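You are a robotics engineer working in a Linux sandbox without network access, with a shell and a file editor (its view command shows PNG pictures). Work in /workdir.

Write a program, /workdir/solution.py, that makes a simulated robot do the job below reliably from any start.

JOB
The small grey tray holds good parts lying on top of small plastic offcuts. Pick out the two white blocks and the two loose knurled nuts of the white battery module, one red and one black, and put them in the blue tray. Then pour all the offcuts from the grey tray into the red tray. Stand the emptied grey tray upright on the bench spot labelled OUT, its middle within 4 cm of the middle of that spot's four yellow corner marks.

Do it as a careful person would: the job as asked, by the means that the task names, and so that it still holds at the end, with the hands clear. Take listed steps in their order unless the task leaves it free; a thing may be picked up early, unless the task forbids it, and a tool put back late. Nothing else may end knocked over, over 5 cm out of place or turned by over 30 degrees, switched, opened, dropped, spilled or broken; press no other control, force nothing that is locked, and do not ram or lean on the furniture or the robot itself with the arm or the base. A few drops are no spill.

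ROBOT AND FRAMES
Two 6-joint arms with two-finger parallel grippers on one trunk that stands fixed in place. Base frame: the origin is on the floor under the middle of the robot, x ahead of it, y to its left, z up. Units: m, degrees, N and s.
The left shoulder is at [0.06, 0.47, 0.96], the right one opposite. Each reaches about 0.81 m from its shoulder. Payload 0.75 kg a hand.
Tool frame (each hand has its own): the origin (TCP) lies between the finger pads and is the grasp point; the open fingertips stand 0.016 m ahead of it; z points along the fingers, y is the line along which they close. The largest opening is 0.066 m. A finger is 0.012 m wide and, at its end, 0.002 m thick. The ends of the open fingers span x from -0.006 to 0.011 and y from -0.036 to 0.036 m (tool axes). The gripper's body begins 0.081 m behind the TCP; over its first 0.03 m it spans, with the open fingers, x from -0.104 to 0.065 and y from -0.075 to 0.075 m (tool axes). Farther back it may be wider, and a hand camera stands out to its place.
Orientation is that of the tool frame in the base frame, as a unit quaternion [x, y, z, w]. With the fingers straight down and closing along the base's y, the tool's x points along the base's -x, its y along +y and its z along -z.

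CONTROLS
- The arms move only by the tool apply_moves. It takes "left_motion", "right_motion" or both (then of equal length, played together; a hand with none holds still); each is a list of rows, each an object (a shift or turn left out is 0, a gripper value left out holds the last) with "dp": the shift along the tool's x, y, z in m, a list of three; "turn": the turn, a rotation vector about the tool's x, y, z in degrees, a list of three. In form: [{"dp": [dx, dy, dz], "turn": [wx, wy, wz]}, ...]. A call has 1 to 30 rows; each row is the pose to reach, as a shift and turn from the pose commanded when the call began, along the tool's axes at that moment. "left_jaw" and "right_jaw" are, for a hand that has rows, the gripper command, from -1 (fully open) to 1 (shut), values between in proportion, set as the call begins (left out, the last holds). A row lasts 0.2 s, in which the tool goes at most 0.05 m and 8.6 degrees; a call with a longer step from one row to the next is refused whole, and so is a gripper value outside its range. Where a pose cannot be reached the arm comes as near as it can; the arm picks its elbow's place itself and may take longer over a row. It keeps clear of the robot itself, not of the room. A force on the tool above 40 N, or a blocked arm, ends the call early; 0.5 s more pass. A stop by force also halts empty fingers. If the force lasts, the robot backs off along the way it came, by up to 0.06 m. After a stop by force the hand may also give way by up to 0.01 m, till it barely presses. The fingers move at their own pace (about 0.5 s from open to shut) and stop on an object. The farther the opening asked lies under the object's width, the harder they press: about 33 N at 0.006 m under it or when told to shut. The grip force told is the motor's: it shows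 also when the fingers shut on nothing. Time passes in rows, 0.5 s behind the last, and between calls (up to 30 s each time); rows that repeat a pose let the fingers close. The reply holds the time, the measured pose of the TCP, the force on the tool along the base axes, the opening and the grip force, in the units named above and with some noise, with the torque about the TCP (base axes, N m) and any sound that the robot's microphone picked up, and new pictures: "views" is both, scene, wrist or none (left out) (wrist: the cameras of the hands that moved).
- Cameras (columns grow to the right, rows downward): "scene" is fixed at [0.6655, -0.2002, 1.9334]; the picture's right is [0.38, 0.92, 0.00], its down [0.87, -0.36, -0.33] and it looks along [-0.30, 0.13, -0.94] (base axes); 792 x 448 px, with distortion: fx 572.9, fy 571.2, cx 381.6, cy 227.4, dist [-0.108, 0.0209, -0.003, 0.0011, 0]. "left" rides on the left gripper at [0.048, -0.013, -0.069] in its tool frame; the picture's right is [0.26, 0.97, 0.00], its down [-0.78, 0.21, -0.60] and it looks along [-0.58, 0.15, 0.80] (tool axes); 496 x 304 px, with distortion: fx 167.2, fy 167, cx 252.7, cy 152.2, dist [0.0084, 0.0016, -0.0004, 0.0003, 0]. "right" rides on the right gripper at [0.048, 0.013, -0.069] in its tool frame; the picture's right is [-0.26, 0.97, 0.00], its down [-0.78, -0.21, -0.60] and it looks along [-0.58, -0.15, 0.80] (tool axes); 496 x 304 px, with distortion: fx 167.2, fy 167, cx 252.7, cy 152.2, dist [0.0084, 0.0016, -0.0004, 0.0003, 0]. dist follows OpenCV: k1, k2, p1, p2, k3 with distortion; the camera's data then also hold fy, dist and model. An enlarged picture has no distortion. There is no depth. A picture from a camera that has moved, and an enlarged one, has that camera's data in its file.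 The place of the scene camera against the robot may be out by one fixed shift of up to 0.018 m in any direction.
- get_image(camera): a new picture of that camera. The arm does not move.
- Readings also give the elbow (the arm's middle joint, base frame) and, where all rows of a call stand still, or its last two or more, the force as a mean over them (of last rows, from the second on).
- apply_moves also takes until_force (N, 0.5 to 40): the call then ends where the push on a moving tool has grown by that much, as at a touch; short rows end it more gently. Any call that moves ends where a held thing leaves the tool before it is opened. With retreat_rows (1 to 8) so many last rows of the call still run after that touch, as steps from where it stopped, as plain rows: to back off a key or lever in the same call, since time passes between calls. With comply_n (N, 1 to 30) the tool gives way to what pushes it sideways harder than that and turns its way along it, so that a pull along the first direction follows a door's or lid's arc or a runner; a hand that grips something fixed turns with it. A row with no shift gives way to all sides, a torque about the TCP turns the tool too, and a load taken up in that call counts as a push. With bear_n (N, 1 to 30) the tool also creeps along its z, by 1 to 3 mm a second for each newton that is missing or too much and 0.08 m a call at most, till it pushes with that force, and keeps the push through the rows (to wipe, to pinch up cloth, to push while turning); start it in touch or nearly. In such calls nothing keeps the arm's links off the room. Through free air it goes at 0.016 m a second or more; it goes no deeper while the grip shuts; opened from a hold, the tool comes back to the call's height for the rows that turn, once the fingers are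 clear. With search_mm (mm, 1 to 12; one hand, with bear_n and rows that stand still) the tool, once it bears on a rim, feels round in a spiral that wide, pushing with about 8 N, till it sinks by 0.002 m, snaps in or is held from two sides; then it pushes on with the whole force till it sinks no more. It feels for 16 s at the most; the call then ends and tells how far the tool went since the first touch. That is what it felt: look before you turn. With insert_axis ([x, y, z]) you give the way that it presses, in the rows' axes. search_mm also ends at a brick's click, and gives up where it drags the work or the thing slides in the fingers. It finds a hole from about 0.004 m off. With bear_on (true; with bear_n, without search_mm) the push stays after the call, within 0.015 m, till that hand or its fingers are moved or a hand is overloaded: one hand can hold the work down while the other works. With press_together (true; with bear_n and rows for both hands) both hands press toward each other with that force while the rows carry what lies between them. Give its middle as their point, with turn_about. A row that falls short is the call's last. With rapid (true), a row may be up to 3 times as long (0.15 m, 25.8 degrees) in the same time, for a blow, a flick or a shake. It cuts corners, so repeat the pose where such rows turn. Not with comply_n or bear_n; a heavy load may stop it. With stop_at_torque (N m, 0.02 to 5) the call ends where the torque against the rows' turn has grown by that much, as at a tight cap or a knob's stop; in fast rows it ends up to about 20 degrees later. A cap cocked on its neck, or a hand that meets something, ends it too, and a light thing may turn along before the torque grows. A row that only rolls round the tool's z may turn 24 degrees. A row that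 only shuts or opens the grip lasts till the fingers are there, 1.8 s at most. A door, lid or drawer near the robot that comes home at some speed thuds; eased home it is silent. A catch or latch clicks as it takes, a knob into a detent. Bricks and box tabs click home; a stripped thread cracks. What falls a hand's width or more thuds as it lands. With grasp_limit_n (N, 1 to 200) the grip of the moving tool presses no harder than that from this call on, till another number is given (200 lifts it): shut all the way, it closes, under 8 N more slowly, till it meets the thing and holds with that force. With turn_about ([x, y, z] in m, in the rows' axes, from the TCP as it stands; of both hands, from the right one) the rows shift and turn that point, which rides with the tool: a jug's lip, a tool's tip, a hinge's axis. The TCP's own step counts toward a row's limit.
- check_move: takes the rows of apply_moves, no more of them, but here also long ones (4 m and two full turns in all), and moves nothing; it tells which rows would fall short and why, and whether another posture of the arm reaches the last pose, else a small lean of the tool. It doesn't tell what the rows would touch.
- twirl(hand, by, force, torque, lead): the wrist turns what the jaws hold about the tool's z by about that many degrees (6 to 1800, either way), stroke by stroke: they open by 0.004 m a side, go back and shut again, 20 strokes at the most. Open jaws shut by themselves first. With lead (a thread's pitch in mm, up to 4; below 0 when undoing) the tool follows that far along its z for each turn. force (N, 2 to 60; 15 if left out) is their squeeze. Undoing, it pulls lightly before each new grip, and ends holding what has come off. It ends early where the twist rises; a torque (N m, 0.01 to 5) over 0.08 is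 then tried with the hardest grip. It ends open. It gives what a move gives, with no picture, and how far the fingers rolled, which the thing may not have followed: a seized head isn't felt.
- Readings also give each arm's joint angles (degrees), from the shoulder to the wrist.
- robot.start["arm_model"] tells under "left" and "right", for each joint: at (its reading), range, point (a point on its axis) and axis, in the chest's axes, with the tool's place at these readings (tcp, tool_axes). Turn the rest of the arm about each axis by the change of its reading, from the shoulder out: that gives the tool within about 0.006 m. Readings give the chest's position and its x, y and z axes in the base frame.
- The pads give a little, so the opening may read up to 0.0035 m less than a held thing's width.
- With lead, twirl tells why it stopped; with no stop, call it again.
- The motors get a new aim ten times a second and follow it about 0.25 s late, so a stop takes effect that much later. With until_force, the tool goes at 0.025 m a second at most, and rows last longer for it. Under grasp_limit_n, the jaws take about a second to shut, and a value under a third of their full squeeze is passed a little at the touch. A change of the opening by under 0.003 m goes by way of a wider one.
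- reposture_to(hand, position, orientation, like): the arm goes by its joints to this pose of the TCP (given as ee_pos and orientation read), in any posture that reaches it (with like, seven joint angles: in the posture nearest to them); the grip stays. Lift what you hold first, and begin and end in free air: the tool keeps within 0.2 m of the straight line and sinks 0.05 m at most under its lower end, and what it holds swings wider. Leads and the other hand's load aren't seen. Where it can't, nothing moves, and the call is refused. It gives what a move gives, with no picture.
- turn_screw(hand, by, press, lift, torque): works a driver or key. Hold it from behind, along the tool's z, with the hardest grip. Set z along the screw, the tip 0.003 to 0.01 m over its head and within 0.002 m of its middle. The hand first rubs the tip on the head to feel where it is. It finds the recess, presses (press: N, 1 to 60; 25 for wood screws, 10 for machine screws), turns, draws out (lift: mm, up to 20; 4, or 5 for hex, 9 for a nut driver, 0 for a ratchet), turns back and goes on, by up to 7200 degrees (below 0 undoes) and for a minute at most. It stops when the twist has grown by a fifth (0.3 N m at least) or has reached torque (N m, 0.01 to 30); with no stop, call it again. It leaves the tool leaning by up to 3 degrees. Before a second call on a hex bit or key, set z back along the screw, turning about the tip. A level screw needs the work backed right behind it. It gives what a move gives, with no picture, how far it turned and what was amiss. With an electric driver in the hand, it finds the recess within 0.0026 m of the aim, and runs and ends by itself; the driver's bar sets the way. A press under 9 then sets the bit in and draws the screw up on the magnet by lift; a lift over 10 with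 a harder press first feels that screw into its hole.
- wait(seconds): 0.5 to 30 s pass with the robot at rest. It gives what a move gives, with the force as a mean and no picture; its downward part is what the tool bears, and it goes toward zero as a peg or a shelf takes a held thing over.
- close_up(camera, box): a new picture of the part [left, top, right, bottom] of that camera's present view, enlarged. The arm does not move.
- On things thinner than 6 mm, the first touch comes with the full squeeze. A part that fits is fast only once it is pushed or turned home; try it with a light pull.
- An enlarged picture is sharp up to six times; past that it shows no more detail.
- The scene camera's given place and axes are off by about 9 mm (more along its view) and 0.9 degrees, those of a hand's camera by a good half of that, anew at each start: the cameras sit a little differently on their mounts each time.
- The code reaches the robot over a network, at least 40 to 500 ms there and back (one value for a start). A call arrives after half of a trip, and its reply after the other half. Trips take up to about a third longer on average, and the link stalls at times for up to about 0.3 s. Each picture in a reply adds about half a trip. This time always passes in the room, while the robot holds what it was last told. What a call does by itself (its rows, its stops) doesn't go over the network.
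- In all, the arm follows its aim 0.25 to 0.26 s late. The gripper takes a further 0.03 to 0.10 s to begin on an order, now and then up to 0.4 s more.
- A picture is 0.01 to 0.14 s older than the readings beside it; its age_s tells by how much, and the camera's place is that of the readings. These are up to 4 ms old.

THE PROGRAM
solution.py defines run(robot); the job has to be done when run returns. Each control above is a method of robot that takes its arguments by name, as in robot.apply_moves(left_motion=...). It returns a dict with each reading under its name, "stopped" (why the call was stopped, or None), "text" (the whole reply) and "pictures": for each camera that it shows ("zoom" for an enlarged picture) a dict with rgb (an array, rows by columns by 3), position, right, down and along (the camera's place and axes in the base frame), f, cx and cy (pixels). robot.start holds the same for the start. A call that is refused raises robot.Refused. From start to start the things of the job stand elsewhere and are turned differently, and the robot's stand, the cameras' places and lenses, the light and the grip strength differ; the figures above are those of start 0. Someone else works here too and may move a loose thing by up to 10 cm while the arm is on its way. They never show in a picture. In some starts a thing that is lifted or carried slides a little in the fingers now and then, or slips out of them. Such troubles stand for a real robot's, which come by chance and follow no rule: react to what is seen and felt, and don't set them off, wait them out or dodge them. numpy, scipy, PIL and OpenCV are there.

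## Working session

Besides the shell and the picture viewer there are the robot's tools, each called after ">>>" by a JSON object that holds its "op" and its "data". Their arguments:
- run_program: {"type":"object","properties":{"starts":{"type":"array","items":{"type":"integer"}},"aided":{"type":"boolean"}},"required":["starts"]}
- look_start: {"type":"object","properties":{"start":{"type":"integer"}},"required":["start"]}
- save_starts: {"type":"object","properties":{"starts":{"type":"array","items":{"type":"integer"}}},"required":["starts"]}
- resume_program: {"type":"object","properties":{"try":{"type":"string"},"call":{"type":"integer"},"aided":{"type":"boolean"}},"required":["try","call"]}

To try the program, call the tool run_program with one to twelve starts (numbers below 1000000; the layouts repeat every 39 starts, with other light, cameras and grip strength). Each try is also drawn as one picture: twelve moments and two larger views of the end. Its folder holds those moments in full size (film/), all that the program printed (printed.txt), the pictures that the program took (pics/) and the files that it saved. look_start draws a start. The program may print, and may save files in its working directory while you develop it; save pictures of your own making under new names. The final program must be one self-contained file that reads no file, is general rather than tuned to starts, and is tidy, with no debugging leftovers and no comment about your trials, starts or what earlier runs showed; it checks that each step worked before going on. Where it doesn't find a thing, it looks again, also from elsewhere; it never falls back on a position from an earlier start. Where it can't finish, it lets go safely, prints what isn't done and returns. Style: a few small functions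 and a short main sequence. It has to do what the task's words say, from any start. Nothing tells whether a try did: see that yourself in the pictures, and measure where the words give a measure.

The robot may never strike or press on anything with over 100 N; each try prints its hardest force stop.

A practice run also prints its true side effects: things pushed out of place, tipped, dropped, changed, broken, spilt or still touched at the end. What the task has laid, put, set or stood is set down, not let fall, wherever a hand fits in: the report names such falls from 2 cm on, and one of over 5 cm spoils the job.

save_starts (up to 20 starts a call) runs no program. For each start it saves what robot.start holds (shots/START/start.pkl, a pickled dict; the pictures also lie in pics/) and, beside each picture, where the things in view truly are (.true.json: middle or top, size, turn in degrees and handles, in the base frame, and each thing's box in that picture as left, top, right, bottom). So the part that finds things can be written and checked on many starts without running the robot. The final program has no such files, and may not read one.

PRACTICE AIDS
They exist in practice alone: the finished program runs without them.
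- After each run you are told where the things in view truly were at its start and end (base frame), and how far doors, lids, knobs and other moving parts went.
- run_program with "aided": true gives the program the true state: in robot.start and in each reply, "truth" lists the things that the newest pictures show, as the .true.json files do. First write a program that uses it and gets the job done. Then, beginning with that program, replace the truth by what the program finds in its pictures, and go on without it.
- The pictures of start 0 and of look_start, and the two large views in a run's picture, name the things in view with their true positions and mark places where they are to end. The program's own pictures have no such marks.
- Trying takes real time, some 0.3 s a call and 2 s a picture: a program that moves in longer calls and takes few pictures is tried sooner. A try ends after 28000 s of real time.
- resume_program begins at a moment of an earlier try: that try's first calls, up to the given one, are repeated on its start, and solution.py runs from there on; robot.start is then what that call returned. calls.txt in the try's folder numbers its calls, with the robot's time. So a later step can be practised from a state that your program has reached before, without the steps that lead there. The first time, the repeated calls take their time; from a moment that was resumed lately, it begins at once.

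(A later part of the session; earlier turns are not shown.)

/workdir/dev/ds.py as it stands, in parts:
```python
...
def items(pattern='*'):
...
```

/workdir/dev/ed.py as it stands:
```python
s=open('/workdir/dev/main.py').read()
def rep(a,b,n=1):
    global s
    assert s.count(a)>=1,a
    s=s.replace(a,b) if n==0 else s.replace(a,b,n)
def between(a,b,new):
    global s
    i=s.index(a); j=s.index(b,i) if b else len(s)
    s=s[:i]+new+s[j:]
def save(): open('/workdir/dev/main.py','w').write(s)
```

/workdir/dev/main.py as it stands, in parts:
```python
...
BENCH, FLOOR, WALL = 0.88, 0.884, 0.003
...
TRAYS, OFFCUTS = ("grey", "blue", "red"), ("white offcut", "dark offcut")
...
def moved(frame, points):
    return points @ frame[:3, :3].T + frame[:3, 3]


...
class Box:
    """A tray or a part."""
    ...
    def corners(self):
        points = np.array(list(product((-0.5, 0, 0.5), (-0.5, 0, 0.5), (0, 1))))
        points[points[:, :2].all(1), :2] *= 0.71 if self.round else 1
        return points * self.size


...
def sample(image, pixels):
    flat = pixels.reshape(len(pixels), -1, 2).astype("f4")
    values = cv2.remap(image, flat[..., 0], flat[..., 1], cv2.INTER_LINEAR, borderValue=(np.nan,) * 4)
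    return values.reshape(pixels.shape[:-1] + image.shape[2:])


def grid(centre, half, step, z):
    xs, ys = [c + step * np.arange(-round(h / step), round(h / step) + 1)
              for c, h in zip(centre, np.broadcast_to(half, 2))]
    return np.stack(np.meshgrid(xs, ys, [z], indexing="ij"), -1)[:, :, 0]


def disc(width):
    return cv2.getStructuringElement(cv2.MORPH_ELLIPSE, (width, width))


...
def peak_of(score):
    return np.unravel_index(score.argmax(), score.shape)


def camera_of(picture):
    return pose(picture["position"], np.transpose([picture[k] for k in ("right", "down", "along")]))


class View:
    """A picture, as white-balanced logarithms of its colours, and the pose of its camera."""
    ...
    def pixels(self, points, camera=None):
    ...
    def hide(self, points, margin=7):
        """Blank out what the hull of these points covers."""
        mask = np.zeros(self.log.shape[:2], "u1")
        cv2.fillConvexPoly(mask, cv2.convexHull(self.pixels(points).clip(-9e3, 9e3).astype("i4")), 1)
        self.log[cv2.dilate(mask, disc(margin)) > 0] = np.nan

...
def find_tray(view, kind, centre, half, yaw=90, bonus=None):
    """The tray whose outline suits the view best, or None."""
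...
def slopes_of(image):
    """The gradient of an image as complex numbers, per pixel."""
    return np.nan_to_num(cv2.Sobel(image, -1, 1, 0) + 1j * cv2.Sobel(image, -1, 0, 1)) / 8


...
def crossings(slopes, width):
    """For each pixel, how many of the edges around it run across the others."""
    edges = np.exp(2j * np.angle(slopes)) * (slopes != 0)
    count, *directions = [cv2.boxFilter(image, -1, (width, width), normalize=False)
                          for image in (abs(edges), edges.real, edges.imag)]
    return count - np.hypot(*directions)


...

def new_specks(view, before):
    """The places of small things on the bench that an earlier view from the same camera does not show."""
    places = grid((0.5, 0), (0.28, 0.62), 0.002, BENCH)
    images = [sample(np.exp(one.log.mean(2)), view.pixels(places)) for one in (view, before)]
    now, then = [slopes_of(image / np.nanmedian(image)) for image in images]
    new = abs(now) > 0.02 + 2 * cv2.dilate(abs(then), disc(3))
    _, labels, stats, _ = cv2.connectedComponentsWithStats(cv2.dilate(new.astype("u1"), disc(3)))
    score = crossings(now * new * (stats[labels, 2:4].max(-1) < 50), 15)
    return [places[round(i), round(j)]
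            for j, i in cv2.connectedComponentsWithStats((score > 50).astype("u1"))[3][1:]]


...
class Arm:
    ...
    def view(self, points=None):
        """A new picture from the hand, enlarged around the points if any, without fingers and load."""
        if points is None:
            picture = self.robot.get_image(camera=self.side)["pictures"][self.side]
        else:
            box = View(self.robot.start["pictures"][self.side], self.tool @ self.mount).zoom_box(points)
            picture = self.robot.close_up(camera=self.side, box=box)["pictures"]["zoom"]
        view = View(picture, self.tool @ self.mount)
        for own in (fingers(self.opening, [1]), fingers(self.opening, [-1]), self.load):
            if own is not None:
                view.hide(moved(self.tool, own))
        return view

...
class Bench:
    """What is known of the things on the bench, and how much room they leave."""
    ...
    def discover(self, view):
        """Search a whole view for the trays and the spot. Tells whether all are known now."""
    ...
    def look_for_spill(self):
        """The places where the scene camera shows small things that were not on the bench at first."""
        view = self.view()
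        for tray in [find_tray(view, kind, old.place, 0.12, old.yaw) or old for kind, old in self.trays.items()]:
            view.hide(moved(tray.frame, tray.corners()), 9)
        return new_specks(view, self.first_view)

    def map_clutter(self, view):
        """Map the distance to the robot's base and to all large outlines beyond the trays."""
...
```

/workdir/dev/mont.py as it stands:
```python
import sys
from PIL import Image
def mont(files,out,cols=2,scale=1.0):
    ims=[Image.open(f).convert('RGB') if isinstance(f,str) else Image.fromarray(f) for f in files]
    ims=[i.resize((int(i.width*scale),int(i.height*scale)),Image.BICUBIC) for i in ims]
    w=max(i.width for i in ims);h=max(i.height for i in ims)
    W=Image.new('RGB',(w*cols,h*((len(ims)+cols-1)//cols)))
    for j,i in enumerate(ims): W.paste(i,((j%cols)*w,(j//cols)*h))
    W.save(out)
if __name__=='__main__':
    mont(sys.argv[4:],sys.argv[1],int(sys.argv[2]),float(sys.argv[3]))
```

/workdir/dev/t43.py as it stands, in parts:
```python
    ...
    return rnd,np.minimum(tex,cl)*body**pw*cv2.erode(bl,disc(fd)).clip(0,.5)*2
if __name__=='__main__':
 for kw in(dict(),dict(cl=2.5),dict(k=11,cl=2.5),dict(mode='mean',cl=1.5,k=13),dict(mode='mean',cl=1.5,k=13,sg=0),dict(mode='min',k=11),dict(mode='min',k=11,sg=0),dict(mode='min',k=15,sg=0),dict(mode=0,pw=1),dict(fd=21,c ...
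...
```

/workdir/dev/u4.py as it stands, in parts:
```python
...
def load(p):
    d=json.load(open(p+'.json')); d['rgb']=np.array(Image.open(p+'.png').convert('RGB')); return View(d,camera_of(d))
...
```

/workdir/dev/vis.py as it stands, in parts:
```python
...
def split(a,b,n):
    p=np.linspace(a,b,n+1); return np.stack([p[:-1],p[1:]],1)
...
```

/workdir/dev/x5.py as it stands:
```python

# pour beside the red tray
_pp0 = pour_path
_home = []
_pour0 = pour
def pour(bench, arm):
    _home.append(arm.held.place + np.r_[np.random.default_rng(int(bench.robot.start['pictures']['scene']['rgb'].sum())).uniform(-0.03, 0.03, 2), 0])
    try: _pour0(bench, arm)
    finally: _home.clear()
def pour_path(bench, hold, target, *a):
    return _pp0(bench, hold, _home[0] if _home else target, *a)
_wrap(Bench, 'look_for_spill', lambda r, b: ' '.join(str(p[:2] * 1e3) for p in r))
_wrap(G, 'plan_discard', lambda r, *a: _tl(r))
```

>>> {"op": "run_program", "data": {"starts": [6,17,25], "aided": true}}

```text
start 6: the program ran to its end; ended at 322 s after 202 calls; force stops 0; side effects: none; picture: runs/052_start6/film.png
truly, at the start (base frame, m): spacer block middle [0.42, 0.066, 0.9], turned 90.0 degrees; busbar tray top [0.354, -0.155, 0.884], turned 89.0 degrees; spacer block middle [0.42, 0.135, 0.898], turned 89.0 degrees; knurled terminal nut middle [0.436, 0.098, 0.894], turned 89.0 degrees; knurled terminal nut middle [0.404, 0.099, 0.894], turned 92.0 degrees; scrap tray middle [0.42, 0.1, 0.9], turned 90.0 degrees; reject tray middle [0.428, 0.339, 0.9], turned 82.0 degrees; plastic offcut middle [0.435, 0.075, 0.887], turned 90.0 degrees; plastic offcut middle [0.435, 0.12, 0.887], turned 110.0 degrees; plastic offcut middle [0.405, 0.075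, 0.887], turned 130.0 degrees; plastic offcut middle [0.405, 0.12, 0.887], turned 150.0 degrees; outfeed spot top [0.64, 0.13, 0.88], turned 90.0 degrees; sponge middle [0.6, -0.375, 0.896]; busbar tray middle [0.354, -0.155, 0.89], turned 89.0 degrees; knurled terminal nut middle [0.604, 0.4, 0.946], turned -87.0 degrees
truly, at the end (base frame, m): spacer block middle [0.39, -0.102, 0.894], turned 119.0 degrees; busbar tray top [0.354, -0.155, 0.884], turned 89.0 degrees; spacer block middle [0.357, -0.135, 0.893], turned 117.0 degrees; knurled terminal nut middle [0.319, -0.101, 0.891], turned 31.0 degrees; knurled terminal nut middle [0.348, -0.073, 0.891], turned 26.0 degrees; scrap tray middle [0.644, 0.123, 0.9], turned 81.0 degrees; reject tray middle [0.428, 0.339, 0.9], turned 82.0 degrees; plastic offcut middle [0.456, 0.335, 0.891], turned 163.0 degrees; plastic offcut middle [0.399, 0.346, 0.887], turned 133.0 degrees; plastic offcut middle [0.432, 0.336, 0.887], turned -18.0 degrees; plastic offcut middle [0.425, 0.305, 0.887], turned 159.0 degrees; outfeed spot top [0.64, 0.13, 0.88], turned 90.0 degrees; knurled terminal nut middle [0.596, 0.54, 0.946], turned -87.0 degrees
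truly, parts that move: test button slides from 0 (shut) to 3 (open) mm: -0 at the start, -0 to -0 on the way, -0 at the end; probe switch turns from 0 (shut) to 90 (open) degrees: 0 at the start, 0 to 0 on the way, 0 at the end; emergency stop button slides from 0 (shut) to 8 (open) mm: 0 at the start, 0 to 0 on the way, 0 at the end; right clamp arm turns from 0 (shut) to 85 (open) degrees: 0 at the start, 0 to 0 on the way, 0 at the end; test range dial turns from 0 (shut) to 90 (open) degrees: 0 at the start, 0 to 0 on the way, 0 at the end
calls 202 clock 321.4

start 17: the program ran to its end; ended at 326 s after 184 calls; force stops 0; side effects: none; picture: runs/052_start17/film.png
truly, at the start (base frame, m): spacer block middle [0.42, -0.234, 0.9], turned 90.0 degrees; busbar tray top [0.497, -0.424, 0.884], turned -85.0 degrees; spacer block middle [0.42, -0.165, 0.898], turned 89.0 degrees; knurled terminal nut middle [0.436, -0.202, 0.894], turned 89.0 degrees; knurled terminal nut middle [0.404, -0.201, 0.894], turned 92.0 degrees; scrap tray middle [0.42, -0.2, 0.9], turned 90.0 degrees; reject tray middle [0.386, 0.12, 0.9], turned 55.0 degrees; plastic offcut middle [0.435, -0.225, 0.887], turned 90.0 degrees; plastic offcut middle [0.435, -0.18, 0.887], turned 110.0 degrees; plastic offcut middle [0.405, -0.225, 0.887], turned 130.0 degrees; plastic offcut middle [0.405, -0.18, 0.887], turned 150.0 degrees; outfeed spot top [0.64, -0.17, 0.88], turned 90.0 degrees; busbar tray middle [0.497, -0.424, 0.89], turned -85.0 degrees; marker pen middle [0.549, 0.65, 0.889], turned 92.0 degrees; knurled terminal nut middle [0.596, 0.24, 0.946], turned -87.0 degrees
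truly, at the end (base frame, m): spacer block middle [0.527, -0.35, 0.894], turned 16.0 degrees; busbar tray top [0.497, -0.424, 0.884], turned -86.0 degrees; spacer block middle [0.511, -0.396, 0.893], turned 11.0 degrees; knurled terminal nut middle [0.474, -0.35, 0.891], turned 108.0 degrees; knurled terminal nut middle [0.461, -0.39, 0.891], turned 104.0 degrees; scrap tray middle [0.646, -0.16, 0.9], turned 91.0 degrees; reject tray middle [0.386, 0.12, 0.9], turned 55.0 degrees; plastic offcut middle [0.471, -0.201, 0.887], turned 119.0 degrees; plastic offcut middle [0.352, 0.021, 0.887], turned 149.0 degrees; plastic offcut middle [0.3, 0.05, 0.887], turned -112.0 degrees; plastic offcut middle [0.324, 0.033, 0.887], turned -116.0 degrees; outfeed spot top [0.64, -0.17, 0.88], turned 90.0 degrees; marker pen middle [0.549, 0.65, 0.889], turned 92.0 degrees; busbar tray middle [0.497, -0.424, 0.89], turned -86.0 degrees; sponge middle [0.6, -0.675, 0.896]
truly, parts that move: test button slides from 0 (shut) to 3 (open) mm: -0 at the start, -0 to -0 on the way, -0 at the end; probe switch turns from 0 (shut) to 90 (open) degrees: 0 at the start, 0 to 0 on the way, 0 at the end; test range dial turns from 0 (shut) to 90 (open) degrees: 0 at the start, 0 to 0 on the way, 0 at the end
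calls 184 clock 325.6

start 25: the program ran to its end; ended at 329 s after 208 calls; force stops 0; side effects: none; picture: runs/052_start25/film.png
truly, at the start (base frame, m): spacer block middle [0.42, 0.066, 0.9], turned 90.0 degrees; busbar tray top [0.421, -0.207, 0.884], turned 168.0 degrees; spacer block middle [0.42, 0.135, 0.898], turned 89.0 degrees; knurled terminal nut middle [0.436, 0.098, 0.894], turned 89.0 degrees; knurled terminal nut middle [0.404, 0.099, 0.894], turned 92.0 degrees; scrap tray middle [0.42, 0.1, 0.9], turned 90.0 degrees; reject tray middle [0.402, 0.375, 0.9], turned 120.0 degrees; plastic offcut middle [0.435, 0.075, 0.887], turned 90.0 degrees; plastic offcut middle [0.435, 0.12, 0.887], turned 110.0 degrees; plastic offcut middle [0.405, 0.075, 0.887], turned 130.0 degrees; plastic offcut middle [0.405, 0.12, 0.887], turned 150.0 degrees; outfeed spot top [0.64, 0.13, 0.88], turned 90.0 degrees; busbar tray middle [0.421, -0.207, 0.89], turned 168.0 degrees; sponge middle [0.6, -0.375, 0.896]; knurled terminal nut middle [0.604, 0.4, 0.946], turned -87.0 degrees
truly, at the end (base frame, m): spacer block middle [0.428, -0.164, 0.894], turned 119.0 degrees; busbar tray top [0.42, -0.206, 0.884], turned 167.0 degrees; spacer block middle [0.385, -0.186, 0.893], turned 116.0 degrees; knurled terminal nut middle [0.357, -0.153, 0.891], turned 38.0 degrees; knurled terminal nut middle [0.347, -0.214, 0.891], turned -170.0 degrees; scrap tray middle [0.636, 0.14, 0.9], turned 111.0 degrees; reject tray middle [0.402, 0.375, 0.9], turned 120.0 degrees; plastic offcut middle [0.378, 0.401, 0.891], turned -13.0 degrees; plastic offcut middle [0.378, 0.362, 0.887], turned 164.0 degrees; plastic offcut middle [0.422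, 0.394, 0.887], turned 166.0 degrees; plastic offcut middle [0.393, 0.381, 0.887], turned 67.0 degrees; outfeed spot top [0.64, 0.13, 0.88], turned 90.0 degrees; knurled terminal nut middle [0.596, 0.54, 0.946], turned -87.0 degrees
truly, parts that move: test button slides from 0 (shut) to 3 (open) mm: -0 at the start, -0 to -0 on the way, -0 at the end; probe switch turns from 0 (shut) to 90 (open) degrees: 0 at the start, 0 to 0 on the way, 0 at the end; emergency stop button slides from 0 (shut) to 8 (open) mm: 0 at the start, 0 to 0 on the way, 0 at the end; test range dial turns from 0 (shut) to 90 (open) degrees: 0 at the start, 0 to 0 on the way, 0 at the end
calls 208 clock 328.9
```

```bash
cd /workdir; grep -n "look_for_spill" runs/052_start17/log.txt | cut -c1-200; tail -30 runs/052_start17/log.txt | cut -c1-170
```

```text
150:#121 204s look_for_spill [ 406. -224.] 
172:#141 242s look_for_spill [ 406. -244.] [ 414. -188.] 
194:#162 283s look_for_spill [ 414. -188.] 
216:#183 323s look_for_spill  
#156 271s move [320.7  35.5 918.6] h64 t5 err [-0.9  1.   1.7] [-0.1 -0.1  0.1] F[14 30  2] w12.8 
#157 272s move [320.7  35.5 911.6] h64 t5 err [-1.7 -0.1  0. ] [-0.2  0.1  0.1] F[14 30  2] w12.8 
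#158 274s grip 23.8 -> 23.8 [319.   35.6 912.1] h64 t5 
#159 275s move [319.   35.6 960.7] h64 t5 err [-0.1 -0.3 -1.6] [-0.1  0.5 -0.1] F[-12 -26  -6] w23.8 
#159 275s let_go  
#161 283s move [ 250. -620. 1150.] h-38 t0 err [-3.3  0.8  1. ] [ 0.2 -0.6  0.2] F[ -8   6 -12] w23.8 
#162 283s look_for_spill [ 414. -188.] 
#164 289s move [ 394.6 -203.5 1081.5] h39 t0 err [ 1.2  0.4 -3.2] [ 0.2 -0.   0.8] F[-14 -13 -10] w66.0 
#165 289s find_parts white offcut[ 404.7 -194.3]32 white offcut[ 466.  -203.9]-63 white offcut[314.4 -61.9]-90 
#165 289s find_parts dark offcut[ 455.9 -202.9]-67 
#165 289s plan_grasp [ 407.5 -192.5  896.5] h32 t0 o28 
#166 293s move [ 407.5 -192.5  916. ] h32 t0 err [-1.1 -0.1 -0.2] [-0.2 -0.2 -0.3] F[2 2 6] w28.0 
#167 293s find_parts white offcut[ 404.2 -193.2]32 
#168 295s move [ 407.  -191.4  903.5] h32 t0 err [ 0.5 -0.1 -0.3] [-0.2  0.2  0.1] F[1 1 6] w28.0 
#169 296s move [ 407.  -191.4  896.5] h32 t0 err [ 0.4 -0.6  0.3] [0.  0.  0.2] F[2 1 7] w28.0 
#170 298s grip 0.0 -> 13.0 [ 407.4 -192.1  896.1] h32 t0 
#171 299s move [ 407.4 -192.1  920.1] h32 t0 err [1.5 2.1 6.1] [ 0.1 -0.6 -0.1] F[ 0 -1 -8] w13.0 
#173 305s move [ 361.3   -5.6 1121.6] h123 t25 err [-1.3  0.7 -3.2] [-0.5  0.2 -0. ] F[-13 -22 -14] w12.8 
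#174 305s fit_tray red[380.7 119.5]53 off [-1.4 -0.7  0.9  2.7  2.7 -0.8] 
#174 305s plan_discard [295.6  54.6 911.6] h66 t5 
#175 310s move [295.6  54.6 951.3] h66 t5 err [ 0.9 -0.4 -2.3] [-0.3  0.1  0.1] F[-12 -28  -7] w12.8 
#176 310s fit_tray red[380.5 118.5]54 off [-1.4 -0.7  0.9  2.8  2.9 -0.8] 
#177 312s move [295.8  53.2 918.6] h66 t5 err [ 0.6  0.9 -0.2] [ 0.1  0.1 -0.1] F[15 32  2] w12.8 
#178 313s move [295.8  53.2 911.6] h66 t5 err [-0.1 -0.3 -0.2] [ 0.2  0.2 -0.2] F[15 32  2] w12.8 
#179 314s grip 23.8 -> 23.8 [295.5  52.4 911.2] h66 t5 
#180 315s move [295.5  52.4 960.7] h66 t5 err [ 0.2  1.  -4.4] [-0.1  0.3 -0.1] F[-11 -29  -6] w23.8 
#180 315s let_go  
#182 323s move [ 250. -620. 1150.] h-38 t0 err [-1.2  4.9 -0.7] [-0.3 -0.4 -0. ] F[ -8   7 -12] w23.8 
#183 323s look_for_spill  
#184 326s move [ 250. -620. 1150.] h-38 t0 err [ 0.7 -1.8  0.7] [-0.1 -0.2  0.1] F[ -7   7 -12] w23.8 
```

View /workdir/runs/052_start17/film.png

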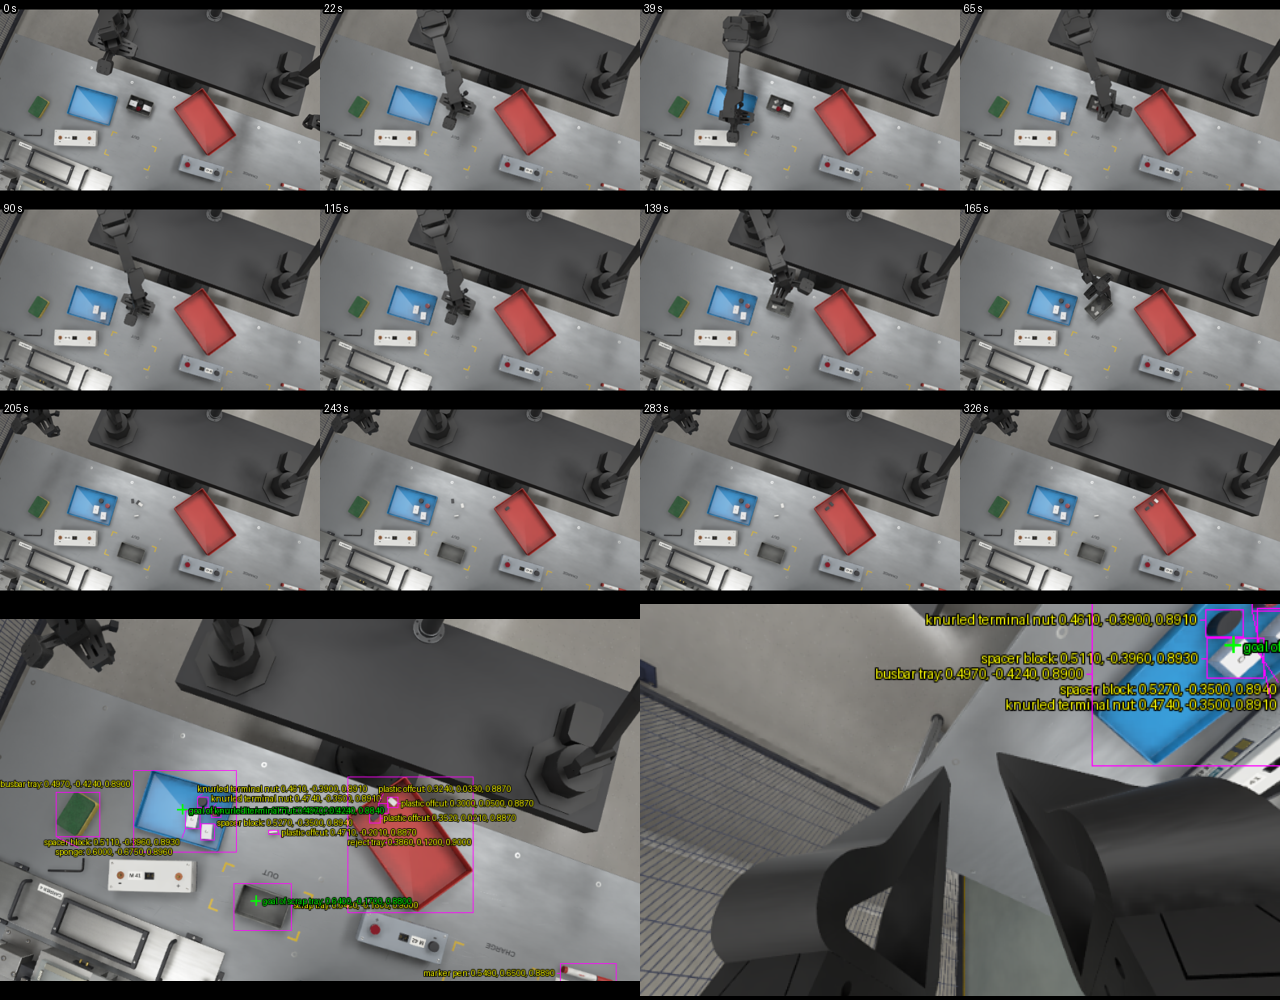

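```bash
cd /workdir/dev; grep -l "new_specks" *.py; cat t58.py | head -60; ls /workdir/runs | wc -l; ls /workdir/runs/*/log.pkl | wc -l
```

```text
main.py
main_v10.py
main_v11.py
main_v9.py
t52.py
# how far trays and sorted parts moved between looks, over all unaided logs
import glob,re,numpy as np
for f in sorted(glob.glob('/workdir/runs/02[34678]*/log.txt')):
    last={}; pinched=False
    for l in open(f):
        if 'plan_pinch' in l: pinched=True
        m=re.search(r'fit_tray (\w+)\[\s*(-?[\d.]+)\s+(-?[\d.]+)\s*\]',l)
        if m:
            k=m[1]; p=np.array([float(m[2]),float(m[3])])
            if k in last and np.linalg.norm(p-last[k])>15 and not(k=='grey' and pinched): print(f.split('/')[-2],l[:60].strip(),last[k])
            last[k]=p
214
179
```

```bash
cd /workdir/dev; cat t52.py; tail -20 t52.txt
```

```text
import sys,pickle,glob; sys.path.insert(0,'/workdir/dev')
import main; from main import *
from mont import mont
np.set_printoptions(precision=0,suppress=True,linewidth=200)
ims=[]
for f in sorted(glob.glob('/workdir/runs/0*/spill.pkl')):
    d=pickle.load(open(f,'rb')); b=Bench(None)
    first=View(d['first'],camera_of(d['first'])); b.discover(first); b.map_clutter(first)
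    view=View(d['scene'],pose(d['shift'],np.eye(3))@camera_of(d['scene']))
    for t in [find_tray(view,k,p,0.12,y) for k,(p,y) in d['trays'].items()]: view.hide(moved(t.frame,t.corners()),9)
    sp=new_specks(view,first)
    T=d['truth']['things'] if isinstance(d['truth'],dict) else d['truth']
    O=[np.array(t['centre']) for t in T if 'offcut' in t['name']]
    print(f[-24:-10],'specks->offcut',np.array([min(apart(s,o) for o in O) for s in sp])*1e3,'offcut->speck',np.array([min([1,*(apart(s,o) for s in sp)]) for o in O])*1e3)
    places=grid((0.5,0),(0.28,0.62),0.002,BENCH); images=[sample(np.exp(one.log.mean(2)),view.pixels(places)) for one in (view,first)]
    now,then=[slopes_of(i/np.nanmedian(i)) for i in images]; new=abs(now)>0.02+2*cv2.dilate(abs(then),disc(3)); sc=crossings(now*new,15)
    near=np.min([apart(places,o) for o in O],0)<0.045
    print('    scores',[int(sc[apart(places,o)<0.022].max()) for o in O],'else',int(sc[~near].max()))
    ims.append(np.dstack([(abs(now)*new*5000).clip(0,255),(sc*6).clip(0,255),new*255]).astype('u1'))
    row=[]
    for place,yaw,pic,cam,mask in d['views']:
        v=View(pic,cam); v.log[mask]=np.nan
        P=[p for k in OFFCUTS for p in find_parts(v,k,place,0.1)]
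        p=min(P,key=lambda p:apart(p.place,place),default=None)
        row.append('%s %.0f/%.0f n%d'%(p.kind[0],apart(p.place,place)*1e3,wrap(p.yaw-yaw,180),len(P)) if p else 'none')
mont(ims,'/workdir/dev/a.png',2,0.9)
027_start138 97 apply_moves left joints allow a turn about the tool's z of: [270.0, -80.0]
027_start138 99 apply_moves left joints allow a turn about the tool's z of: [280.0, -70.0]
027_start138 100 apply_moves left joints allow a turn about the tool's z of: [280.0, -60.0]
027_start138 101 apply_moves left joints allow a turn about the tool's z of: [280.0, -60.0]
027_start138 102 apply_moves left joints allow a turn about the tool's z of: [260.0, -80.0]
027_start138 104 apply_moves left joints allow a turn about the tool's z of: [220.0, -120.0]
027_start138 105 apply_moves left joints allow a turn about the tool's z of: [180.0, -160.0]
027_start138 106 apply_moves left joints allow a turn about the tool's z of: [180.0, -160.0]
027_start138 107 apply_moves left joints allow a turn about the tool's z of: [230.0, -120.0]
027_start138 108 apply_moves left joints allow a turn about the tool's z of: [260.0, -80.0]
027_start138 109 apply_moves left joints allow a turn about the tool's z of: [220.0, -120.0]
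027_start138 110 apply_moves left joints allow a turn about the tool's z of: [230.0, -120.0]
027_start138 111 apply_moves left joints allow a turn about the tool's z of: [230.0, -110.0]
027_start138 112 apply_moves left joints allow a turn about the tool's z of: [230.0, -110.0]
027_start138 113 apply_moves left joints allow a turn about the tool's z of: [220.0, -120.0]
027_start138 114 apply_moves left joints allow a turn about the tool's z of: [200.0, -140.0]
027_start138 117 apply_moves left joints allow a turn about the tool's z of: [200.0, -140.0]
027_start138 118 apply_moves left joints allow a turn about the tool's z of: [170.0, -170.0]
027_start138 120 apply_moves left joints allow a turn about the tool's z of: [170.0, -170.0]
Counter({'stopped': 13710, 'text': 13710, 'pictures': 13710, 'clock': 9207, 'left_ee_pos': 9207, 'left_orientation': 9207, 'left_ft_force': 9207, 'left_ft_torque': 9207, 'left_width': 9207, 'left_grip_force': 9207, 'left_joint angles': 9207, 'left_elbow': 9207, 'right_ee_pos': 9207, 'right_orientation': 9207, 'right_ft_force': 9207, 'right_ft_torque': 9207, 'right_width': 9207, 'right_grip_force': 9207, 'right_joint angles': 9207, 'right_elbow': 9207, 'chest position': 9207, 'chest axes': 9207, "left joints allow a turn about the tool's z of": 7531, 'truth': 3515, 'taken': 2015, "right joints allow a turn about the tool's z of": 1357, 'left_mean force': 1187, 'right_mean force': 1187, 'stops so far': 350, '1.03 times; it has an f, cx and cy of its own': 146, '1.87 times; it has an f, cx and cy of its own': 72, '1.91 times; it has an f, cx and cy of its own': 71, '1.90 times; it has an f, cx and cy of its own': 68, '1.89 times; it has an f, cx and cy of its own': 67, '1.92 times; it has an f, cx and cy of its own': 58, '1.93 times; it has an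 f, cx and cy of its own': 58, '1.86 times; it has an f, cx and cy of its own': 52, '1.84 times; it has an f, cx and cy of its own': 50, '1.82 times; it has an f, cx and cy of its own': 45, '1.95 times; it has an f, cx and cy of its own': 40, '1.81 times; it has an f, cx and cy of its own': 39, '1.85 times; it has an f, cx and cy of its own': 39, '1.83 times; it has an f, cx and cy of its own': 33, '2.05 times; it has an f, cx and cy of its own': 32, '1.98 times; it has an f, cx and cy of its own': 29, '1.73 times; it has an f, cx and cy of its own': 29, '1.71 times; it has an f, cx and cy of its own': 28, '1.75 times; it has an f, cx and cy of its own': 27, '2.06 times; it has an f, cx and cy of its own': 27, '1.97 times; it has an f, cx and cy of its own': 27, '2.08 times; it has an f, cx and cy of its own': 27, '2.09 times; it has an f, cx and cy of its own': 26, '1.72 times; it has an f, cx and cy of its own': 26, '1.69 times; it has an f, cx and cy of its own': 25, '2.02 times; it has an f, cx and cy of its own': 25, '2.01 times; it has an f, cx and cy of its own': 24, '1.77 times; it has an f, cx and cy of its own': 23, '1.70 times; it has an f, cx and cy of its own': 23, '1.38 times; it has an f, cx and cy of its own': 22, '1.88 times; it has an f, cx and cy of its own': 22, '1.68 times; it has an f, cx and cy of its own': 22, '2.04 times; it has an f, cx and cy of its own': 22, '1.26 times; it has an f, cx and cy of its own': 22, '1.29 times; it has an f, cx and cy of its own': 21, '1.96 times; it has an f, cx and cy of its own': 20, '1.80 times; it has an f, cx and cy of its own': 20, '1.32 times; it has an f, cx and cy of its own': 19, '2.12 times; it has an f, cx and cy of its own': 19, '1.33 times; it has an f, cx and cy of its own': 19, '1.79 times; it has an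 f, cx and cy of its own': 18, '1.47 times; it has an f, cx and cy of its own': 18, '2.17 times; it has an f, cx and cy of its own': 17, '1.66 times; it has an f, cx and cy of its own': 17, '1.94 times; it has an f, cx and cy of its own': 17, '1.58 times; it has an f, cx and cy of its own': 16, '2.21 times; it has an f, cx and cy of its own': 16, '1.28 times; it has an f, cx and cy of its own': 16, '1.67 times; it has an f, cx and cy of its own': 16, '1.14 times; it has an f, cx and cy of its own': 16, '1.25 times; it has an f, cx and cy of its own': 15, '1.78 times; it has an f, cx and cy of its own': 15, '1.37 times; it has an f, cx and cy of its own': 15, '1.35 times; it has an f, cx and cy of its own': 15, '2.18 times; it has an f, cx and cy of its own': 15, '1.45 times; it has an f, cx and cy of its own': 14, '1.18 times; it has an f, cx and cy of its own': 14, '1.99 times; it has an f, cx and cy of its own': 14, '2.00 times; it has an f, cx and cy of its own': 14, '1.24 times; it has an f, cx and cy of its own': 14, '1.31 times; it has an f, cx and cy of its own': 14, '1.30 times; it has an f, cx and cy of its own': 14, '1.74 times; it has an f, cx and cy of its own': 14, '2.20 times; it has an f, cx and cy of its own': 14, '1.48 times; it has an f, cx and cy of its own': 13, '1.19 times; it has an f, cx and cy of its own': 12, '1.53 times; it has an f, cx and cy of its own': 12, '1.34 times; it has an f, cx and cy of its own': 12, '2.15 times; it has an f, cx and cy of its own': 12, '1.52 times; it has an f, cx and cy of its own': 12, '1.41 times; it has an f, cx and cy of its own': 12, '1.23 times; it has an f, cx and cy of its own': 12, '1.39 times; it has an f, cx and cy of its own': 12, '1.55 times; it has an f, cx and cy of its own': 11, '1.51 times; it has an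 f, cx and cy of its own': 11, '2.11 times; it has an f, cx and cy of its own': 11, '2.14 times; it has an f, cx and cy of its own': 11, 'heard': 11, '2.37 times; it has an f, cx and cy of its own': 11, '1.27 times; it has an f, cx and cy of its own': 11, '1.49 times; it has an f, cx and cy of its own': 11, '1.17 times; it has an f, cx and cy of its own': 11, '1.56 times; it has an f, cx and cy of its own': 10, '1.43 times; it has an f, cx and cy of its own': 10, '1.65 times; it has an f, cx and cy of its own': 10, '1.50 times; it has an f, cx and cy of its own': 10, '1.36 times; it has an f, cx and cy of its own': 10, '1.11 times; it has an f, cx and cy of its own': 10, '1.40 times; it has an f, cx and cy of its own': 10, '1.64 times; it has an f, cx and cy of its own': 10, '1.61 times; it has an f, cx and cy of its own': 10, '1.57 times; it has an f, cx and cy of its own': 10, '1.60 times; it has an f, cx and cy of its own': 10, '1.12 times; it has an f, cx and cy of its own': 10, '1.54 times; it has an f, cx and cy of its own': 9, '1.21 times; it has an f, cx and cy of its own': 9, '1.76 times; it has an f, cx and cy of its own': 9, '2.25 times; it has an f, cx and cy of its own': 9, '1.59 times; it has an f, cx and cy of its own': 8, '1.44 times; it has an f, cx and cy of its own': 8, '1.07 times; it has an f, cx and cy of its own': 8, '1.46 times; it has an f, cx and cy of its own': 8, '1.16 times; it has an f, cx and cy of its own': 8, '1.22 times; it has an f, cx and cy of its own': 8, '1.08 times; it has an f, cx and cy of its own': 8, '2.23 times; it has an f, cx and cy of its own': 7, '1.13 times; it has an f, cx and cy of its own': 7, '1.20 times; it has an f, cx and cy of its own': 7, '1.15 times; it has an f, cx and cy of its own': 7, '1.42 times; it has an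 f, cx and cy of its own': 6, '1.09 times; it has an f, cx and cy of its own': 6, '5.11 times; it has an f, cx and cy of its own': 6, '1.62 times; it has an f, cx and cy of its own': 5, '1.63 times; it has an f, cx and cy of its own': 5, '2.36 times; it has an f, cx and cy of its own': 5, '2.31 times; it has an f, cx and cy of its own': 5, '2.03 times; it has an f, cx and cy of its own': 5, '2.10 times; it has an f, cx and cy of its own': 5, '2.26 times; it has an f, cx and cy of its own': 5, '2.35 times; it has an f, cx and cy of its own': 5, '1.10 times; it has an f, cx and cy of its own': 5, 'arm_model': 4, '2.19 times; it has an f, cx and cy of its own': 4, '4.89 times; it has an f, cx and cy of its own': 4, '2.30 times; it has an f, cx and cy of its own': 4, '1.04 times; it has an f, cx and cy of its own': 4, '2.07 times; it has an f, cx and cy of its own': 4, '2.33 times; it has an f, cx and cy of its own': 4, '2.42 times; it has an f, cx and cy of its own': 3, '2.40 times; it has an f, cx and cy of its own': 3, '2.24 times; it has an f, cx and cy of its own': 3, '2.39 times; it has an f, cx and cy of its own': 3, '5.01 times; it has an f, cx and cy of its own': 3, '5.20 times; it has an f, cx and cy of its own': 3, '2.38 times; it has an f, cx and cy of its own': 3, '4.07 times; it has an f, cx and cy of its own': 3, '1.06 times; it has an f, cx and cy of its own': 3, '3.91 times; it has an f, cx and cy of its own': 3, '2.56 times; it has an f, cx and cy of its own': 3, '4.93 times; it has an f, cx and cy of its own': 2, '2.60 times; it has an f, cx and cy of its own': 2, '2.13 times; it has an f, cx and cy of its own': 2, '2.53 times; it has an f, cx and cy of its own': 2, '2.49 times; it has an f, cx and cy of its own': 2, '2.50 times; it has an f, cx and cy of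 its own': 2, 'stopped in row 1 (right hand)': 2, '4.84 times; it has an f, cx and cy of its own': 2, '5.67 times; it has an f, cx and cy of its own': 2, '1.05 times; it has an f, cx and cy of its own': 2, '4.28 times; it has an f, cx and cy of its own': 2, '4.23 times; it has an f, cx and cy of its own': 2, '4.27 times; it has an f, cx and cy of its own': 2, '2.54 times; it has an f, cx and cy of its own': 2, 'stopped in row 4 (left hand)': 2, '4.54 times; it has an f, cx and cy of its own': 2, '4.10 times; it has an f, cx and cy of its own': 2, '2.28 times; it has an f, cx and cy of its own': 2, 'left hand out of reach, approached as far as the arm can': 2, '3.74 times; it has an f, cx and cy of its own': 2, '3.73 times; it has an f, cx and cy of its own': 2, '4.92 times; it has an f, cx and cy of its own': 1, '4.91 times; it has an f, cx and cy of its own': 1, '4.94 times; it has an f, cx and cy of its own': 1, '2.29 times; it has an f, cx and cy of its own': 1, '2.41 times; it has an f, cx and cy of its own': 1, '2.45 times; it has an f, cx and cy of its own': 1, '4.95 times; it has an f, cx and cy of its own': 1, '5.22 times; it has an f, cx and cy of its own': 1, '5.33 times; it has an f, cx and cy of its own': 1, '5.10 times; it has an f, cx and cy of its own': 1, 'stopped in row 11 (left hand)': 1, '5.17 times; it has an f, cx and cy of its own': 1, '5.39 times; it has an f, cx and cy of its own': 1, '7.26 times; it has an f, cx and cy of its own': 1, '3.93 times; it has an f, cx and cy of its own': 1, '4.41 times; it has an f, cx and cy of its own': 1, '3.90 times; it has an f, cx and cy of its own': 1, '4.46 times; it has an f, cx and cy of its own': 1, '4.55 times; it has an f, cx and cy of its own': 1, 'stopped in row 2 (left hand)': 1, '4.81 times; it has an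 f, cx and cy of its own': 1, '2.16 times; it has an f, cx and cy of its own': 1, '5.84 times; it has an f, cx and cy of its own': 1, '5.41 times; it has an f, cx and cy of its own': 1, '4.08 times; it has an f, cx and cy of its own': 1, '2.91 times; it has an f, cx and cy of its own': 1, '2.22 times; it has an f, cx and cy of its own': 1, '3.72 times; it has an f, cx and cy of its own': 1, '4.82 times; it has an f, cx and cy of its own': 1, '6.18 times; it has an f, cx and cy of its own': 1, '4.50 times; it has an f, cx and cy of its own': 1, '5.45 times; it has an f, cx and cy of its own': 1, '3.87 times; it has an f, cx and cy of its own': 1, '2.79 times; it has an f, cx and cy of its own': 1, '2.46 times; it has an f, cx and cy of its own': 1, '2.48 times; it has an f, cx and cy of its own': 1, '5.63 times; it has an f, cx and cy of its own': 1, '2.32 times; it has an f, cx and cy of its own': 1, '6.05 times; it has an f, cx and cy of its own': 1, '5.03 times; it has an f, cx and cy of its own': 1, '4.22 times; it has an f, cx and cy of its own': 1, '3.84 times; it has an f, cx and cy of its own': 1, '5.30 times; it has an f, cx and cy of its own': 1, '4.13 times; it has an f, cx and cy of its own': 1, '4.11 times; it has an f, cx and cy of its own': 1, '4.61 times; it has an f, cx and cy of its own': 1, '4.09 times; it has an f, cx and cy of its own': 1, '4.52 times; it has an f, cx and cy of its own': 1, '3.65 times; it has an f, cx and cy of its own': 1, '5.98 times; it has an f, cx and cy of its own': 1, '3.67 times; it has an f, cx and cy of its own': 1, '4.60 times; it has an f, cx and cy of its own': 1, '4.70 times; it has an f, cx and cy of its own': 1, 'stopped in row 3 (right hand)': 1, '3.71 times; it has an f, cx and cy of its own': 1, '6.58 times; it has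 an f, cx and cy of its own': 1, '3.64 times; it has an f, cx and cy of its own': 1, '6.27 times; it has an f, cx and cy of its own': 1, '4.73 times; it has an f, cx and cy of its own': 1, '4.62 times; it has an f, cx and cy of its own': 1, '3.75 times; it has an f, cx and cy of its own': 1, '5.70 times; it has an f, cx and cy of its own': 1, '4.04 times; it has an f, cx and cy of its own': 1, '4.83 times; it has an f, cx and cy of its own': 1, '3.97 times; it has an f, cx and cy of its own': 1, '4.40 times; it has an f, cx and cy of its own': 1})
```

```bash
cd /workdir/dev; cat > u13.py <<'E'
import sys,pickle,glob,re,warnings; sys.path.insert(0,'/workdir/dev'); warnings.simplefilter('ignore')
from main import *
from multiprocessing import Pool
def one(d):
    try:
        txt=open(d+'/log.txt').read()
        st,L=pickle.load(open(d+'/log.pkl','rb'))
        S=[c[2]['pictures']['scene'] for c in L if c[0]=='get_image' and isinstance(c[2],dict) and 'scene' in c[2].get('pictures',{})]
        if len(S)<3 or L[-2][0]!='get_image' or 'scene' not in L[-2][2]['pictures']: return None
        b=Bench(None); first=View(S[0],camera_of(S[0])); b.discover(first); b.map_clutter(first)
        view=View(S[-1],camera_of(S[-1]))
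        b.trays['grey']=Box('grey',b.spot,90)
        for t in [find_tray(view,k,o.place,0.12,o.yaw) or o for k,o in b.trays.items()]: view.hide(moved(t.frame,t.corners()),9)
        places=grid((0.5,0),(0.28,0.62),0.002,BENCH)
        images=[sample(np.exp(o.log.mean(2)),view.pixels(places)) for o in (view,first)]
        now,then=[slopes_of(i/np.nanmedian(i)) for i in images]
        new=abs(now)>0.02+2*cv2.dilate(abs(then),disc(3))
        _,labels,stats,_=cv2.connectedComponentsWithStats(cv2.dilate(new.astype('u1'),disc(3)))
        m=now*new*(stats[labels,2:4].max(-1)<50)
        sc=crossings(m,15); cnt=cv2.boxFilter((m!=0).astype('f4'),-1,(15,15),normalize=False)
        return d.split('/')[-1],float(sc.max()),places[peak_of(sc)][:2].round(3).tolist(),float(cnt.max()),places[peak_of(cnt)][:2].round(3).tolist()
    except Exception as e: return d.split('/')[-1],repr(e)
if __name__=='__main__':
    with Pool(2) as p:
        for r in p.imap(one,sorted(glob.glob('/workdir/runs/0[345]*_start*'))):
            if r and len(r)>2: print(*r)
E
python3 u13.py | sort -k2 -n -r | awk '{printf "%s %.0f %s%s %.0f %s%s\n",$1,$2,$3,$4,$5,$6,$7}' | head -60
```

```text
052_start17 20 [0.458,-0.194] 55 [0.458,-0.194]
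051_start13 12 [0.252,-0.146] 71 [0.388,0.15]
051_start34 6 [0.714,0.096] 74 [0.714,0.098]
051_start1 5 [0.37,0.056] 26 [0.67,0.162]
051_start7 5 [0.706,-0.1] 57 [0.676,-0.096]
052_start6 4 [0.698,0.148] 46 [0.696,0.094]
043_start174 4 [0.64,0.084] 29 [0.638,0.124]
043_start169 4 [0.702,0.084] 50 [0.704,0.088]
043_start163 3 [0.296,-0.518] 49 [0.618,-0.104]
043_start171 3 [0.748,0.176] 65 [0.748,0.166]
043_start166 2 [0.686,0.11] 33 [0.686,0.11]
043_start165 2 [0.31,-0.246] 3 [0.304,-0.242]
043_start172 1 [0.488,0.192] 120 [0.522,0.188]
039_start141 1 [0.6,0.196] 43 [0.612,0.134]
051_start21 1 [0.494,0.2] 28 [0.494,0.2]
043_start170 1 [0.682,0.15] 49 [0.684,0.1]
043_start167 1 [0.694,0.148] 20 [0.694,0.148]
051_start30 0 [0.688,0.096] 30 [0.684,0.16]
043_start164 0 [0.694,0.084] 12 [0.69,0.134]
039_start60 0 [0.718,0.24] 16 [0.718,0.24]
039_start25 0 [0.688,0.11] 2 [0.688,0.11]
043_start173 0 [0.616,-0.094] 2 [0.616,-0.094]
052_start25 0 [0.22,-0.62] 0 [0.22,-0.62]
043_start168 0 [0.22,-0.62] 0 [0.22,-0.62]
```

```bash
cd /workdir/dev; python3 - <<'E'
from ed import *
rep('def new_specks(view, before):','def new_specks(view, before, least):')
rep('(score > 50).astype("u1"))[3][1:]]','(score > least).astype("u1"))[3][1:]]')
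rep('''        return new_specks(view, self.first_view)
''','''        # Where one offcut was spilt, fainter specks are worth a look too.
        return new_specks(view, self.first_view, 15 if set(OFFCUTS) & set(self.taken) else 50)
''')
save()
E
cd ..; cat dev/main.py dev/tail.py dev/x5.py > solution.py; python3 -c "import ast;ast.parse(open('solution.py').read())"; grep -n "new_specks" dev/tail.py dev/main.py
```

```text
dev/main.py:407:def new_specks(view, before, least):
dev/main.py:766:        return new_specks(view, self.first_view, 15 if set(OFFCUTS) & set(self.taken) else 50)
```

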